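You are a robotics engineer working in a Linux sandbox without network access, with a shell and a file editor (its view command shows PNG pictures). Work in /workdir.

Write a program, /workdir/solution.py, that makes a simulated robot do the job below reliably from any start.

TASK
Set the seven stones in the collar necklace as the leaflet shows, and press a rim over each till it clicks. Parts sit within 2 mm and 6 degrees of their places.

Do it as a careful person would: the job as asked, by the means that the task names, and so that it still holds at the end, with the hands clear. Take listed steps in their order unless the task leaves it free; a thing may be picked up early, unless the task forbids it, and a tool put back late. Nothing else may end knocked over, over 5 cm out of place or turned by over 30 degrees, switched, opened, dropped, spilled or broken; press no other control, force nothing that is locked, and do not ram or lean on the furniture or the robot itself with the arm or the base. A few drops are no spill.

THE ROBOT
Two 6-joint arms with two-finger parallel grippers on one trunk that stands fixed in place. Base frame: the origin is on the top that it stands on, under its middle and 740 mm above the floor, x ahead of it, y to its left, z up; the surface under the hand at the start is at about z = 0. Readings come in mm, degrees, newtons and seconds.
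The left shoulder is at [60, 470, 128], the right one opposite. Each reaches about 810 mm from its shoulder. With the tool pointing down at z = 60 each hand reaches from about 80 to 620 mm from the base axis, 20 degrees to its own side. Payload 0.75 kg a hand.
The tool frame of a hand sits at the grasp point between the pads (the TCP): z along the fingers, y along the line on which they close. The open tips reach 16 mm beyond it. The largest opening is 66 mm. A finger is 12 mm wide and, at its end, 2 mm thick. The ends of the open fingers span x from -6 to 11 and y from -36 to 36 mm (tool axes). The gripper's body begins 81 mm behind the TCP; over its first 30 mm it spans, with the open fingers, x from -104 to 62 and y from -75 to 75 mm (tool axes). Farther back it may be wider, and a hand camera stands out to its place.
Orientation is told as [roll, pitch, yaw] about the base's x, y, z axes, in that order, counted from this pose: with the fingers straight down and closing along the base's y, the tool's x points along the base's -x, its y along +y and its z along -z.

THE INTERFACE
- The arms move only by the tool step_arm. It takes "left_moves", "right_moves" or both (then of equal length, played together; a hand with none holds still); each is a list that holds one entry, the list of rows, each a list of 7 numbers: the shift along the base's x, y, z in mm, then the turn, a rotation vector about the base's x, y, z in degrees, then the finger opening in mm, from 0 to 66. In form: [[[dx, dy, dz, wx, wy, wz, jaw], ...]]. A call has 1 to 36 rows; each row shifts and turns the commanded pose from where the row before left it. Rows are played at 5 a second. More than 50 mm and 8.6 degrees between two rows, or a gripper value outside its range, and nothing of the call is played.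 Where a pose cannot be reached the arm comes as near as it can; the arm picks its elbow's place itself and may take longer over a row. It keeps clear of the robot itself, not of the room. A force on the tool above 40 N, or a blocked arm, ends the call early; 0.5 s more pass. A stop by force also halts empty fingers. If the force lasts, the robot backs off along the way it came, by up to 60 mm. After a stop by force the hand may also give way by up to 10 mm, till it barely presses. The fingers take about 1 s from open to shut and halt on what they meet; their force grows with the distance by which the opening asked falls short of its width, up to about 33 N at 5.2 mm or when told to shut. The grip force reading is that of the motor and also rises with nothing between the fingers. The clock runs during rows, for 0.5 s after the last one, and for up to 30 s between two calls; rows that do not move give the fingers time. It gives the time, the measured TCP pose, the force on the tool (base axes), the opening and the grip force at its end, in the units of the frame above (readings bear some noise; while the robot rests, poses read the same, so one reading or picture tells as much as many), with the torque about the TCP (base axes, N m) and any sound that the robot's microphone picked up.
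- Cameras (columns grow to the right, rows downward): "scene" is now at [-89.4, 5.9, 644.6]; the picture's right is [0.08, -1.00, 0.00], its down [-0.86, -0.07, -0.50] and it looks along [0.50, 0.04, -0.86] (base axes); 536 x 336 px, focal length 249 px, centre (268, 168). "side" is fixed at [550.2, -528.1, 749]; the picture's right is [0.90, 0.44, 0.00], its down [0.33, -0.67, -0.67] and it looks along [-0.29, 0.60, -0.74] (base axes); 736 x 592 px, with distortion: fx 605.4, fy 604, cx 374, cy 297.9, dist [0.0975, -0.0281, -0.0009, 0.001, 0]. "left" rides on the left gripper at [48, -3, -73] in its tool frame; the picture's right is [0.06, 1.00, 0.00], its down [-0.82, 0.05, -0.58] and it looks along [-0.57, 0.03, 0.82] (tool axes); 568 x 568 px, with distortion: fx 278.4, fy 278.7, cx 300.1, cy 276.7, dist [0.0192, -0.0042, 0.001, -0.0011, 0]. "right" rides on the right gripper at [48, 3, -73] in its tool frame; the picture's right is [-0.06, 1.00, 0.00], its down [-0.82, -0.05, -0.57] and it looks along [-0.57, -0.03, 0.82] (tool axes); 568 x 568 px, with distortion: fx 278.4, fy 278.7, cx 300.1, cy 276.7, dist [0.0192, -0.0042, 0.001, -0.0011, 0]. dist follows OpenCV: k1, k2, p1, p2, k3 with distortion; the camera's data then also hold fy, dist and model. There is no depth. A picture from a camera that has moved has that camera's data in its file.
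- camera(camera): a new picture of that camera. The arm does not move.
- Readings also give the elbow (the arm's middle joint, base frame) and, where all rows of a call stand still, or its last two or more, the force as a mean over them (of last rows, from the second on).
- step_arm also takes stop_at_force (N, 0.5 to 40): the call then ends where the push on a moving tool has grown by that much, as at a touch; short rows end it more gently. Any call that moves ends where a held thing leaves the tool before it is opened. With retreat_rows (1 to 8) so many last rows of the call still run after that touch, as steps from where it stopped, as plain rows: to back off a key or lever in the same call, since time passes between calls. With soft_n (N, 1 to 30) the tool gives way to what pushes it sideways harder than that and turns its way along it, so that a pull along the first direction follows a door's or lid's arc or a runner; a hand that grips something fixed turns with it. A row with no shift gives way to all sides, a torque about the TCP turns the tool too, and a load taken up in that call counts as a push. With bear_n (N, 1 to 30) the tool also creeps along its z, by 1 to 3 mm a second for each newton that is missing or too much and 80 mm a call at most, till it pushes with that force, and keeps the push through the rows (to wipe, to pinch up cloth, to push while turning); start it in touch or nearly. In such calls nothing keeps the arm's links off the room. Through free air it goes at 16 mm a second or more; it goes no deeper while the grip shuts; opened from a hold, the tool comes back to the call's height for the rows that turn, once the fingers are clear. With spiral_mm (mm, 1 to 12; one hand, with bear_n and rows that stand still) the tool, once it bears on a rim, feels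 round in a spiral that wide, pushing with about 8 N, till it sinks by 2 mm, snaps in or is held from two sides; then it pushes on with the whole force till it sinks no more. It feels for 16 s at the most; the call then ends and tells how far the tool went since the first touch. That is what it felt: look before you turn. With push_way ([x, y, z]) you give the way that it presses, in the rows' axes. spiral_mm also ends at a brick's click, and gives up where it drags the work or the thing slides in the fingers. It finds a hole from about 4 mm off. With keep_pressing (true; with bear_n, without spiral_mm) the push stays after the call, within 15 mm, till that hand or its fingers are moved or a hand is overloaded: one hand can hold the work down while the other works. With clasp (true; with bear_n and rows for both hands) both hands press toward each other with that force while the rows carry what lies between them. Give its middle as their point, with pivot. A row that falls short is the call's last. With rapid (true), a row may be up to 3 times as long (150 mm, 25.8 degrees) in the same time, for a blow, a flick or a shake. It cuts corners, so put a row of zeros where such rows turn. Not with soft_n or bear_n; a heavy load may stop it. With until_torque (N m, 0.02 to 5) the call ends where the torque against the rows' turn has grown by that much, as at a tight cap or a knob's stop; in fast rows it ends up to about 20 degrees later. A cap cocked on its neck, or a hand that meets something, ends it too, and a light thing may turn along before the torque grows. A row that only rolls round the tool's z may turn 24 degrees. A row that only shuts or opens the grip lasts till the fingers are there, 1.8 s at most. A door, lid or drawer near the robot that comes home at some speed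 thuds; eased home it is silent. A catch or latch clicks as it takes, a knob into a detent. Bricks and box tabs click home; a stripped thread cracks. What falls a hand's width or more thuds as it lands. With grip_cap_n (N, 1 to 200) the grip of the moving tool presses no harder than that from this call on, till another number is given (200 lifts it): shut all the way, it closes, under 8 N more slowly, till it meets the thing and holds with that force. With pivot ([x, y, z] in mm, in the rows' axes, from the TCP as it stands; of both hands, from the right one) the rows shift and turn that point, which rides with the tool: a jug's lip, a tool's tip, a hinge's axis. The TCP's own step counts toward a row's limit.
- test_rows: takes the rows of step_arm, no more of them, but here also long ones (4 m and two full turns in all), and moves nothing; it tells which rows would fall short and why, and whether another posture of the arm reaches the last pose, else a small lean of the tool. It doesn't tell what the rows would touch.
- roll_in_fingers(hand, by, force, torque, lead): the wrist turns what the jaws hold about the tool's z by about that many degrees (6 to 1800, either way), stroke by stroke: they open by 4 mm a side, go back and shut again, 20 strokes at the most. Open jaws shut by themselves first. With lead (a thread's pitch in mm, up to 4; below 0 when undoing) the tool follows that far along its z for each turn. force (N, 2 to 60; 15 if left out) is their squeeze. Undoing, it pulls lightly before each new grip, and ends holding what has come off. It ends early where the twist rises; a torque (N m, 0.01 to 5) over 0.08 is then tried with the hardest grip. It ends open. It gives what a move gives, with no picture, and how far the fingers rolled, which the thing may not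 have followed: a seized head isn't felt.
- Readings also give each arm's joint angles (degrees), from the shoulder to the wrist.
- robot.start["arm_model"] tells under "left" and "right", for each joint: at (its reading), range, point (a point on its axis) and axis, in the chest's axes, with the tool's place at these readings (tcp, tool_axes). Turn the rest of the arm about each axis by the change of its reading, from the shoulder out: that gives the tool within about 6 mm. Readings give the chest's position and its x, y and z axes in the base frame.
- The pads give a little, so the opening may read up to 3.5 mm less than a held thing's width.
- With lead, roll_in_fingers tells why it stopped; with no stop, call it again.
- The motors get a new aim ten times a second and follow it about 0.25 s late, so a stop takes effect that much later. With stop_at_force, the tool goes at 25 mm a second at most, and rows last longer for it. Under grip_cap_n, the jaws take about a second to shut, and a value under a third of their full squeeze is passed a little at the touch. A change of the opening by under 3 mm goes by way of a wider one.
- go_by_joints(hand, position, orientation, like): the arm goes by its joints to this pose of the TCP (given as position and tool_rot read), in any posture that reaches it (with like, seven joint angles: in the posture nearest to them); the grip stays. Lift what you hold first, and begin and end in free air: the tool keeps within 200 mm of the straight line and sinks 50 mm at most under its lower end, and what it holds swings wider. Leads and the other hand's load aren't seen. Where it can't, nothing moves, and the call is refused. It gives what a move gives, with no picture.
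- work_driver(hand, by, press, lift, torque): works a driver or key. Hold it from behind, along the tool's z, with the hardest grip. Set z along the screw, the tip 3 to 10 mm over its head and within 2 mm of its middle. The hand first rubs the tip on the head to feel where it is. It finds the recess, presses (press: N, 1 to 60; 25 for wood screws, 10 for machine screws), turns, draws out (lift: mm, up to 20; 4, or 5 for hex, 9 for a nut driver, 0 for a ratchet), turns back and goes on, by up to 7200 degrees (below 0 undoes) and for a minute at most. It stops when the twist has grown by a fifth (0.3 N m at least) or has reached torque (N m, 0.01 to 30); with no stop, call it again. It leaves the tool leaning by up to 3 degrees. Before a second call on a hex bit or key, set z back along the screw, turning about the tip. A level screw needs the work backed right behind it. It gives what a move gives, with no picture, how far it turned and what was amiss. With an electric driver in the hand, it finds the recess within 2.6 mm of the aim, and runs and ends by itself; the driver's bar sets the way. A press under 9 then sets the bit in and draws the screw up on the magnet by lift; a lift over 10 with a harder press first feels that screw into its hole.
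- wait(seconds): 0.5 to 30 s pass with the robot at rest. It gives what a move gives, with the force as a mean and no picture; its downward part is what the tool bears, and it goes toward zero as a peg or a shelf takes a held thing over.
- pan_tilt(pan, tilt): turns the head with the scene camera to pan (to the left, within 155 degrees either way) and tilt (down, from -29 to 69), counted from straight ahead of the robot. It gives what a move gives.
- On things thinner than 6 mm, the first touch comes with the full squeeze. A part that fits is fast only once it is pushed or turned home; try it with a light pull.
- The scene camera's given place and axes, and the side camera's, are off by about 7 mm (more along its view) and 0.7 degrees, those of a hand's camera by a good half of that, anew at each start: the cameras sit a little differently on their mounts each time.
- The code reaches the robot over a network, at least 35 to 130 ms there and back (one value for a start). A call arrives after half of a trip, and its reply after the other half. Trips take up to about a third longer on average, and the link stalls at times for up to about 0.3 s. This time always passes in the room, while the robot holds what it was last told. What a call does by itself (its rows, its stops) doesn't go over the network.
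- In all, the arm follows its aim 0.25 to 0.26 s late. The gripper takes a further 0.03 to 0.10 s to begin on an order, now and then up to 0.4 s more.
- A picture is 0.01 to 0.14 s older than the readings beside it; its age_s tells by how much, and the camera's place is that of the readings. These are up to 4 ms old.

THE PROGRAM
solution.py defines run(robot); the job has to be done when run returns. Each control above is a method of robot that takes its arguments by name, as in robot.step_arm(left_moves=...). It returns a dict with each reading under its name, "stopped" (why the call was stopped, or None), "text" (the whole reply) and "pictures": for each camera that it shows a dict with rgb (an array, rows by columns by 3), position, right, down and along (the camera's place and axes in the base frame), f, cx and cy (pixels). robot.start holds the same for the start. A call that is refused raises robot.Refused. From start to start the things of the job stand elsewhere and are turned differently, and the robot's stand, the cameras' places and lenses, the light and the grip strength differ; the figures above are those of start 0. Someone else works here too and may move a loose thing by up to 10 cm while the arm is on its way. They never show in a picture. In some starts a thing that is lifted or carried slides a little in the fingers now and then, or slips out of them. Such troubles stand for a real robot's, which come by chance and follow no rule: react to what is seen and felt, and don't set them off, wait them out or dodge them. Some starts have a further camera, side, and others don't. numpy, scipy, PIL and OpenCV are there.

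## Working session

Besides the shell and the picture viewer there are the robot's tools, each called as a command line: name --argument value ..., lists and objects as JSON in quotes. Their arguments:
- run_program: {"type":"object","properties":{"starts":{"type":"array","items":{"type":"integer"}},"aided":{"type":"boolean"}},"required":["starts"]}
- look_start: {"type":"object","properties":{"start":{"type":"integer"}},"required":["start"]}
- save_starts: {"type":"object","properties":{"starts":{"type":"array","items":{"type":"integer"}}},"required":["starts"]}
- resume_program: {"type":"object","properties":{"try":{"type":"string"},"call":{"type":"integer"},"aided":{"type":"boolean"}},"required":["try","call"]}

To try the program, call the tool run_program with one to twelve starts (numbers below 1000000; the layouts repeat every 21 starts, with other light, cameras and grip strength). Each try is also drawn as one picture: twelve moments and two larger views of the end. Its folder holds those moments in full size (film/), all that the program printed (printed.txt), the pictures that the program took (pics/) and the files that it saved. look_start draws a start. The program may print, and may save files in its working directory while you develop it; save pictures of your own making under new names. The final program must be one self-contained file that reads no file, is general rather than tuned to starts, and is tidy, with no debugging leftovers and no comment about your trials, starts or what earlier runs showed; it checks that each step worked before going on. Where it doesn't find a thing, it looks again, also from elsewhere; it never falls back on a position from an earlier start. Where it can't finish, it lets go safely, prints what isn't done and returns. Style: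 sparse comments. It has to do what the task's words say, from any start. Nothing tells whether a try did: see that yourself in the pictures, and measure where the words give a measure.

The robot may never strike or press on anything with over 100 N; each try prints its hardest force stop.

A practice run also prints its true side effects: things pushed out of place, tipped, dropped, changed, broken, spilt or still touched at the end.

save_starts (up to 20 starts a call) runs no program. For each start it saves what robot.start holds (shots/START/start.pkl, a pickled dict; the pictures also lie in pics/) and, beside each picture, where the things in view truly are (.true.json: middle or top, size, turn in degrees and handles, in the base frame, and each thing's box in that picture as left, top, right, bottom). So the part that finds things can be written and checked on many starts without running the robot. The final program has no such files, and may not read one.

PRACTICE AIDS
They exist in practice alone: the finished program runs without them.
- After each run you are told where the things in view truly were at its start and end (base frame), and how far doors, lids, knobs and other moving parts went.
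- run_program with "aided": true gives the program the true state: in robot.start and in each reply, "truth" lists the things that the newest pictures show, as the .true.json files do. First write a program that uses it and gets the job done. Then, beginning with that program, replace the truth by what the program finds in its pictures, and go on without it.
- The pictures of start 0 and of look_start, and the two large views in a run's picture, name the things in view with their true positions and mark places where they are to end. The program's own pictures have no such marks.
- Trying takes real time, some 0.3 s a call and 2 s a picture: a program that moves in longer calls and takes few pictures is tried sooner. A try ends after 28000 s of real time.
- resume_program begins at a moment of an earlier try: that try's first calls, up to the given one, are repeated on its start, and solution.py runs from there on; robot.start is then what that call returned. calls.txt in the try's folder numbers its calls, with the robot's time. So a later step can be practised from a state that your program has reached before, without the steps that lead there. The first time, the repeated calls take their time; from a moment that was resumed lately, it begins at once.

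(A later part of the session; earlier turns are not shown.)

```bash
cd /workdir && cat src/c_hand.py && cat src/z_dev.py && cat mk.sh && cat lib.py && cat x2.py
```

```text
class Trouble(Exception):
    """A step did not work."""


class Chain:
    """An arm's kinematics as its motors tell them, in the base frame."""
    JOINTS = [0, 1, 3, 4, 5, 6]

    def __init__(self, start, name):
        model = start['arm_model'][name]
        chest, axes = np.array(start['chest position']), np.array(start['chest axes'])
        self.rest = np.array(model['at'])[self.JOINTS] * DEG
        self.limits = np.array(model['range'])[self.JOINTS].T * DEG
        self.points = np.array(model['point'])[self.JOINTS] @ axes + chest
        self.axes = np.array(model['axis'])[self.JOINTS] @ axes
        self.axes /= norm(self.axes)[:, None]
        self.tcp = np.array(model['tcp']) @ axes + chest
        self.tool = Rotation.from_matrix((np.array(model['tool_axes']) @ axes).T).as_matrix()

    def pose(self, q):
        """Position, orientation and Jacobian of the tool."""
        R, t, axes, points = np.eye(3), np.zeros(3), np.zeros((6, 3)), np.zeros((6, 3))
        for i, (axis, point, angle) in enumerate(zip(self.axes, self.points, q - self.rest)):
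            axes[i], points[i] = R @ axis, R @ point + t
            step = turn(axis * angle)
            t, R = R @ (point - step @ point) + t, R @ step
        p = R @ self.tcp + t
        return p, R @ self.tool, np.r_[np.cross(axes, p - points).T, axes.T]


def solve(pose, p, R, q):
    """Joint angles near q at which the function pose gives p and R, or None."""
    for _ in range(40):
        now_p, now_R, J = pose(q)
        step = np.linalg.lstsq(J, np.r_[p - now_p, turn_of(R @ now_R.T)], rcond=None)[0]
        q = q + step * min(1, .25 / (abs(step).max() + 1e-12))
        if abs(step).max() < 2e-5:
            return q
    return None


def upright(yaw):
    return turn(UP * yaw) @ DOWN


class Hand:
    """One arm: learns from its camera where it truly is, and offsets the friction of its joints."""
    TIPS = np.array([4.2, 0, 14.3])
    FRICTION = np.array([.1, 1.05, .38, .15, .17, .1]) * DEG
    # Unknowns: joint offsets, sag, local joint errors, tip shift and turn, board shift and turn.
    LOCAL = slice(12, 18)
    DOUBT = np.r_[np.full(6, 1.5 * DEG), np.full(6, .8 * DEG), np.full(6, .1 * DEG),
                  [4, 4, 4], np.full(3, .5 * DEG), [10, 10, 3], .2 * DEG, .2 * DEG, 1.5 * DEG]

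    def __init__(self, robot, name, origin, yaw):
        self.robot, self.name = robot, name
        self.origin, self.axes = origin, turn(UP * yaw)
        self.chain = Chain(robot.start, name)
        p, R = self.tool_reading(robot.start)
        view = View(robot.start['pictures'][name])
        self.lens, self.lens_axes = R.T @ (view.p - p), R.T @ view.R
        self.lens_from_tips = self.lens - self.TIPS
        self.gain = np.ones(3, np.float32)
        self.q = solve(self.chain.pose, p, R, self.chain.rest)
        self.aim = self.q.copy()
        self.opening = self.jaw = robot.start[name + '_opening']
        self.errors = np.zeros(len(self.DOUBT))
        self.spread = np.diag(self.DOUBT ** 2)
        self.reading_bias = np.zeros(3)
        self.reading = None
        self.bands = np.c_[self.FRICTION, np.zeros((6, 6))]
        self.bands_spread = np.array([np.diag([.25 * w / DEG, .1, .6, .5, .5, .5, .5]) ** 2 * DEG ** 2
                                      for w in self.FRICTION])
        self.lesson = None
        self.clicked = False
        self.held = None

    def tool_reading(self, reply):
        R = Rotation.from_euler('xyz', reply[self.name + '_tool_rot'], degrees=True).as_matrix() @ DOWN
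        return np.array(reply[self.name + '_position'], float), R

    def pose(self, q, errors=None):
        """Where the fingertips truly are at these motor angles, with the Jacobian."""
        e = self.errors if errors is None else errors
        lever = self.chain.pose(q)[2][2] / 500
        p, R, J = self.chain.pose(q + e[:6] + e[6:12] * lever + e[self.LOCAL])
        reach = R @ (self.TIPS + e[18:21])
        to_work = turn(e[27:]) @ self.axes.T
        J = np.r_[to_work @ (J[:3] + np.cross(J[3:].T, reach).T), to_work @ J[3:]]
        return to_work @ (p + reach - self.origin) + e[24:27], to_work @ R @ turn(e[21:24]), J

    @property
    def tips(self):
        return self.pose(self.q)[0]

    @property
    def tool(self):
        return self.pose(self.q)[1]

    def camera_pose(self, errors=None):
        p, R, _ = self.pose(self.q, errors)
        return p + R @ self.lens_from_tips, R @ self.lens_axes

    def moved_to(self, q):
        kept = np.exp(-norm(q - self.q) / (12 * DEG))
        self.errors[self.LOCAL] *= kept
        self.spread[self.LOCAL] *= kept
        self.spread[:, self.LOCAL] *= kept
        self.spread[self.LOCAL, self.LOCAL] += np.diag(self.DOUBT[self.LOCAL] ** 2 * (1.1 - kept ** 2))
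        self.q = q

    def lead_terms(self, q, way):
        """What each motor's lead over its joint depends on: the way it moves, and the posture."""
        lever = self.chain.pose(q)[2][2] / 300
        terms = np.tile([0, 1, 1, np.cos(q[5]), np.sin(q[5]), lever[1], lever[2]], (6, 1))
        terms[:, 0] = way
        return terms

    def lead(self, q, way=0):
        return (self.lead_terms(q, way) * self.bands).sum(1)

    def learn_lead(self):
        if self.lesson:
            goal, way = self.lesson
            terms = self.lead_terms(goal, way)
            for j in np.flatnonzero(abs(way) > .9):
                link = self.bands_spread[j] @ terms[j]
                gain = link / (terms[j] @ link + (.06 * DEG) ** 2)
                self.bands[j] += gain * (goal[j] - self.q[j])
                self.bands_spread[j] -= np.outer(gain, link)
        self.lesson = None

    def play(self, aims, jaws=None, **options):
        """Sends the motors through these joint aims, one a row."""
        self.learn_lead()
        rows = []
        p, R, _ = self.chain.pose(self.aim)
        for i, aim in enumerate(aims):
            next_p, next_R, _ = self.chain.pose(aim)
            shift, twist = next_p - p, turn_of(next_R @ R.T) / DEG
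            pieces = int(max(norm(shift) / 48, norm(twist) / 8.4)) + 1
            self.jaw = self.jaw if jaws is None else float(np.clip(jaws[i], 0, 66))
            rows += [[*(shift / pieces).tolist(), *(twist / pieces).tolist(), self.jaw]] * pieces
            p, R = next_p, next_R
        self.aim = aims[-1]
        for first in range(0, len(rows), 36):
            reply = self.robot.step_arm(**{self.name + '_moves': [rows[first:first + 36]]}, **options)
            self.clicked |= 'click' in reply['text']
            self.opening = reply[self.name + '_opening']
            self.reading, R = self.tool_reading(reply)
            self.moved_to(solve(self.chain.pose, self.reading - self.reading_bias, R, self.q))
            if reply['stopped']:
                self.aim = self.q + self.lead(self.q)
                self.bands_spread[:, 1, 1] += self.FRICTION ** 2
                break
        return reply

    def follow(self, path, jaw=None, learn=True):
        """Leads each joint along the path by its friction, then lets it rest in the middle of its dead band."""
        self.learn_lead()
        steps = np.diff([self.q, *path], axis=0)
        way, aims = np.zeros(6), []
        for q, step in zip(path, steps):
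            way = np.clip(way + step / (.02 * DEG), -1, 1)
            aims.append(q + self.lead(q, way))
        aims += [aims[-1]] * 4 + [path[-1] + self.lead(path[-1])]
        reply = self.play(aims, None if jaw is None else [jaw] * len(aims))
        self.bands_spread[:, 1, 1] += (.015 * DEG + .003 * norm(steps.sum(0))) ** 2
        if learn and not reply['stopped']:
            self.lesson = path[-1], way
        return reply

    def plan(self, places, R):
        """Joint angles along straight lines through the places, turning to R and easing out at the end."""
        p0, R0, _ = self.pose(self.q)
        places = np.array([p0, *places])
        twist = turn_of(R @ R0.T)
        marks = np.r_[0, np.cumsum(norm(np.diff(places, axis=0)) + 1e-6)]
        count = int(max(marks[-1] / 16, norm(twist) / (5 * DEG), np.sqrt(marks[-1]))) + 1
        path, q = [], self.q
        for s in np.sin(np.arange(1, count + 1) / count * np.pi / 2):
            p = np.array([np.interp(s * marks[-1], marks, column) for column in places.T])
            q = solve(self.pose, p, turn(twist * s) @ R0, q)
            if q is None:
                raise Trouble(f'the {self.name} hand cannot reach {np.round(p)}')
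            path.append(q)
        return path

    def go(self, place, R=None, via=(), jaw=None, learn=True):
        R = self.tool if R is None else R
        return self.follow(self.plan([*via, place], R), jaw, learn)

    def grip(self, *jaws):
        return self.play([self.aim] * len(jaws), jaws)

    def picture(self):
        """A new picture, placed where the camera is believed to be, with the fingers ruled out."""
        view = View(self.robot.camera(camera=self.name)['pictures'][self.name])
        view.rgb *= self.gain
        R = view.R @ self.lens_axes.T
        p = view.p - R @ self.lens
        if self.reading is not None:
            self.reading_bias += np.clip(.5 * (self.reading - p - self.reading_bias), -.5, .5)
        self.moved_to(solve(self.chain.pose, p, R, self.q))
        p, R, _ = self.pose(self.q)
        return view.placed(*self.camera_pose()).without(s @ R.T + p for s in finger_solids(self.opening))

    def locate(self, view, scenery):
        """Corrects the believed pose by a picture. The view comes back rightly placed, or None."""
        p, R = self.camera_pose()
        slopes = []
        for nudge in np.diag(self.DOUBT * 1e-3):
            next_p, next_R = self.camera_pose(self.errors + nudge)
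            slopes.append(np.r_[p - next_p, turn_of(R @ next_R.T)] / nudge.max())
        link = self.spread @ np.array(slopes)
        spread = np.array(slopes).T @ link
        gain = link @ np.linalg.inv(spread)
        errors = self.errors.copy()
        for width in (2., .1):
            view = view.placed(*self.camera_pose(errors))
            match = Match(*scenery(view), spread * width + np.diag(np.repeat([.3, .1 * DEG], 3)) ** 2)
            if match.hits < 25 or match.share < .25:
                return None
            errors += gain @ match.shift
            if norm(match.shift[:3]) < 3 and norm(match.shift[3:]) < DEG:
                break
        after = np.linalg.inv(np.linalg.inv(spread) + match.knowledge / 2)
        self.errors = errors
        self.spread = self.spread - gain @ (spread - after) @ gain.T
        self.match = match
        return view.placed(*self.camera_pose())

    def balance_colours(self, view):
        x, y = np.meshgrid(np.linspace(-90, 170, 40), np.linspace(-285, 285, 80))
        p = np.stack([x, y, np.full(x.shape, MAT[4])], -1)
        uv = view.project(p[(ground(p) == MAT[4]) & ~inside(BLOCK, p, 25)])
        red, blue = chroma(sample(view.rgb, uv[view.sees(uv)]))
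        if len(red) > 50:
            self.gain *= np.exp([-.26 - np.median(red), 0, -.24 - np.median(blue)]).astype(np.float32)

    def find_fingers(self):
        """Measures where the camera sits on the gripper, from the fingertips at two openings."""
        found, spread = [], 4.5
        for jaw in (48, 22):
            self.grip(*[jaw] * 5)
            view = self.picture().placed(self.lens_from_tips, self.lens_axes)
            view.free[:] = 1
            for _ in range(2):
                match = Match(view, finger_edges(self.opening), np.eye(3) * spread ** 2)
                view.p, spread = view.p - match.shift, 1.
            if match.share < .6:
                return False
            found.append(view.p)
            self.lens_from_tips, self.errors[18:21] = view.p, self.errors[18:21] - view.p + self.lens_from_tips
        self.lens_from_tips = .7 * found[0] + .3 * found[1]
        return norm(found[0] - found[1]) < 1.2



import pickle as _pk, time as _time
np.set_printoptions(precision=2,suppress=True,linewidth=200)
class Rec:
    def __init__(s,robot):
        s.r=robot; s.start=robot.start; s.Refused=robot.Refused; s.n=0; s.log=[]; s.truth=robot.start.get('truth'); s.last=robot.start
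    def __getattr__(s,k):
        f=getattr(s.r,k)
        def g(**a):
            s.n+=1; r=f(**a)
            if r.get('truth'): s.truth=r['truth']
            if 't' in r: s.last=r
            rr=dict(r); rr['pictures']={c:{x:y for x,y in p.items() if x!='rgb'} for c,p in (r.get('pictures') or {}).items()}
            s.log.append((s.n,k,a,rr))
            if r.get('stopped'): print('   STOP',s.n,r['stopped'])
            t=r.get('text','')
            for line in t.splitlines():
                if 'sound' in line.lower() or 'click' in line or 'thud' in line or 'short' in line: print('   TEXT',s.n,line[:200])
            return r
        return g
    def dump(s,**extra): _pk.dump(dict(log=s.log,**extra),open('log.pkl','wb'))
#!/bin/bash
cd /workdir; cat src/[a-z]_*.py $1 > solution.py; python -m py_compile solution.py
import pickle,json,time,glob
import os
exec(''.join(open(f).read() for f in sorted(glob.glob('/workdir/src/[a-y]_*.py'))))
np.set_printoptions(precision=2,suppress=True,linewidth=200)
def save(n,im): cv2.imwrite('/workdir/pics/'+n,np.ascontiguousarray(np.clip(im,0,255).astype(np.uint8)[...,::-1]))
def mk(d):
    v=View.__new__(View); v.__dict__=d; return v
def short(n): return n.replace(' cabochon','').replace(' bezel','')
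def grid(ims,cols):
    ims=list(ims)
    while len(ims)%cols: ims.append(ims[0]*0)
    return np.vstack([np.hstack(ims[i:i+cols]) for i in range(0,len(ims),cols)])
def loadrun(run):
    D=pickle.load(open(f'/workdir/runs/{run}/log.pkl','rb'))
    files=sorted((f for f in glob.glob(f'/workdir/runs/{run}/pics/*.png') if not os.path.basename(f).startswith('000')),key=lambda f:int(os.path.basename(f).split('_')[0]))
    cams=[(n,r) for n,k,a,r in D['log'] if r.get('pictures')]
    assert len(files)==len(cams),(len(files),len(cams))
    D['file']={n:f for (n,r),f in zip(cams,files)}; D['reply']={n:r for n,k,a,r in D['log']}
    return D
def viewof(D,rec):
    n,h,tag,p,R,gain,tips,tool,opening=rec[:9]
    pic=dict(D['reply'][n]['pictures'][h]); pic['rgb']=cv2.imread(D['file'][n])[...,::-1]
    v=View(pic); v.rgb*=gain
    v=v.placed(p,R)
    return v.without(s@tool.T+tips for s in finger_solids(opening)) if h!='scene' else v
def zoom(v,X,half=70,s=3,pts=(),text='',gamma=.8):
    c=np.round(v.project(np.array(X,float))).astype(int)
    im=np.pad(v.rgb,((400,400),(400,400),(0,0)))[c[1]+400-half:c[1]+400+half,c[0]+400-half:c[0]+400+half]
    im=cv2.resize(255*(np.clip(im,0,255)/255)**gamma,None,fx=s,fy=s,interpolation=cv2.INTER_CUBIC)
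    im=np.ascontiguousarray(np.clip(im,0,255).astype(np.uint8))
    for uv,col in pts:
        for u in uv: cv2.circle(im,tuple(np.int32((u-c+half+.5)*s*8-4)),9,col,-1,cv2.LINE_AA,3)
    im=np.ascontiguousarray(im[::-1,::-1]); cv2.putText(im,text,(3,14),0,.45,(255,255,0),1,cv2.LINE_AA); return im
def run(robot):
    robot=Rec(robot); VIEWS=[]
    try: exp(robot,VIEWS)
    finally: robot.dump(views=VIEWS)
def exp(robot,VIEWS):
    st=robot.start
    B=np.array([t['centre'] for t in st['truth'] if 'block' in t['name']][0]); B[2]=0
    def truth(n): return [(np.r_[np.array(t['centre'][:2])-B[:2],t['foot_top_z'][0]],t['tilt']) for t in robot.truth if t['name'].replace(' bezel','').startswith(n)]
    s,origin,yaw=locate_board(View(st['pictures']['scene']))
    L,Rr=(Hand(robot,h,origin,yaw) for h in('left','right'))
    def scenery(view): return view,join([board_edges(view.p)]+[cup_edges(j,view.p,True) for j in range(7)])
    def look(h,tag=''):
        before=h.tips; v=h.picture(); mid=h.tips; v2=h.locate(v,scenery)
        if v2 is None: print('LOST',tag); return v
        print(robot.n,'t=%.0f'%robot.last['t'],tag,'tips',h.tips,'tilt',h.tool[:2,2]/DEG,'corr',h.tips-mid,'rd',mid-before,h.match.hits,'%.2f'%h.match.share,'open',h.opening,'F',robot.last[h.name+'_ft_force'])
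        VIEWS.append((robot.n,h.name,tag,v2.p,v2.R,h.gain.copy(),h.tips,h.tool,h.opening)); return v2
    def servo(h,p,R,n=3,tol=.4,tag=''):
        for i in range(n):
            h.go(p,R); v=look(h,tag)
            print('      err',h.tips-p,'dq',(h.q-h.lesson[0])/DEG,h.lesson[1].round(0),'c',h.lead(h.q)/DEG,h.bands[:,0]/DEG)
            if norm(h.tips-p)<tol: break
        return v
    Rr.go(np.array([-20,-300,200.]),upright(0))
    h=L
    h.go(np.array([-50,40,170.]),upright(0)); v=look(h); h.balance_colours(v)
    h.go(np.array([-45,10,95.]),upright(0)); look(h)
    print('fingers',h.find_fingers(),h.lens_from_tips-(h.lens-h.TIPS)); look(h)
    for kind,ci in(('carnelian',2),('moonstone',1),('lapis',0)):
        p=min([x[0] for x in truth(kind) if x[0][1]>110] or [np.array([-35,183,16.])],key=lambda p:p[1]) if kind=='carnelian' else np.array([-35,137 if ci==1 else 183,16.])
        R=upright(-90*DEG); w=2*RADIUS[kind]
        h.go(p+UP*45,R,via=[np.r_[h.tips[:2],70],np.r_[p[:2],70]],jaw=w+12); look(h,kind)
        servo(h,p+UP*16,R,2,tag=kind); servo(h,p+UP*1.5,R,3,tag=kind)
        h.grip(w+6,w+2,w-2,w-6,0,0,0); look(h,kind+' gripped')
        h.go(p+UP*45,R); look(h,kind+' held')
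        c=np.r_[CUPS[ci],CUP_FLOOR]; R=upright(-90*DEG-CUP_ANGLES[ci])
        h.go(c+UP*15,R,via=[np.r_[h.tips[:2],68],np.r_[c[:2],68]]); look(h,kind+' held')
        servo(h,c+UP*6,R,3,tag=kind+' held'); servo(h,c+UP*2.5,R,1,tag=kind+' held')
        print(truth(kind),c)
        h.grip(w-2,w+1,w+4,w+6,w+6); look(h,kind+' set')
        h.go(c+UP*25,R); look(h,kind+' set'); print(truth(kind),c)
    h.go(np.array([-20,280,180.]),upright(0),via=[h.tips+UP*50]); h=Rr
    h.go(np.array([-50,-40,170.]),upright(0)); v=look(h); h.balance_colours(v)
    h.go(np.array([-45,-10,95.]),upright(0)); look(h)
    print('fingers',h.find_fingers(),h.lens_from_tips-(h.lens-h.TIPS)); look(h)
    K=np.array([80,80,80,40,40,40])*1000.
    def press(h,forces,tag):
        q=h.q.copy(); J=h.pose(q)[2]; way=np.sign(J[2]*-1)*(abs(J[2])>100)
        for F in forces:
            aim=q+h.lead(q,way)+J[2]*-F/K
            h.clicked=False; r=h.play([(aim+h.aim)/2]+[aim]*4); look(h,tag+' F=%d'%F); print('      dq',(h.q-q)/DEG,(aim-h.q-h.lead(h.q))/DEG,truth(tag))
            if h.clicked: print(r['text']); break
        h.play([(h.q+h.lead(h.q)+h.aim)/2]+[h.q+h.lead(h.q)]*3); look(h,tag+' relaxed'); print(truth(tag))
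    for kind,ci,p in(('medium rim',2,[55,-144,16.]),('small rim',1,[-35,-137,16.]),('small rim',0,[-35,-183,16.])):
        p=np.array(p); R=upright(90*DEG); w=2*RADIUS[kind]
        h.go(p+UP*45,R,via=[np.r_[h.tips[:2],70],np.r_[p[:2],70]],jaw=w+12); look(h,kind)
        servo(h,p+UP*16,R,2,tag=kind); servo(h,p+UP*2.5,R,3,tag=kind)
        h.grip(w+6,w+2,w-2,w-6,0,0,0); look(h,kind+' gripped')
        h.go(p+UP*45,R); look(h,kind+' held')
        c=np.r_[CUPS[ci],RIM_SEAT]; R=upright(90*DEG-CUP_ANGLES[ci])
        h.go(c+UP*24,R,via=[np.r_[h.tips[:2],72],np.r_[c[:2],72]]); look(h,kind+' held')
        servo(h,c+UP*12,R,3,tag=kind+' held'); servo(h,c+UP*7,R,2,tag=kind+' held')
        print(truth(kind),c)
        h.go(c+UP*3,R,learn=False); look(h,kind+' down'); print(truth(kind),c)
        if ci==2: press(h,[3,6,10,14,18,22,26,30],kind)
        if ci==1:
            h.grip(w-2,w+1,w+4,w+6,w+6); look(h,kind+' released'); print(truth(kind),c)
            h.go(c+UP*18,R); look(h,kind+' released'); h.grip(*[w-5]*4)
            servo(h,c+UP*13,R,3,tag=kind+' above'); h.go(c+UP*8,R,learn=False); look(h,kind+' touch')
            press(h,[3,6,10,14,18,22,26,30],kind)
        if ci==0:
            for F in(10,20,30):
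                r=h.play([h.aim]*15,bear_n=F); print(r['text']); look(h,kind+' bear'); print(truth(kind),c)
                if 'click' in r['text']: break
        if ci!=1: h.grip(w-2,w+1,w+4,w+6,w+6); look(h,kind+' set')
        h.go(c+UP*25,R); look(h,kind+' set'); print(truth(kind),c)
```

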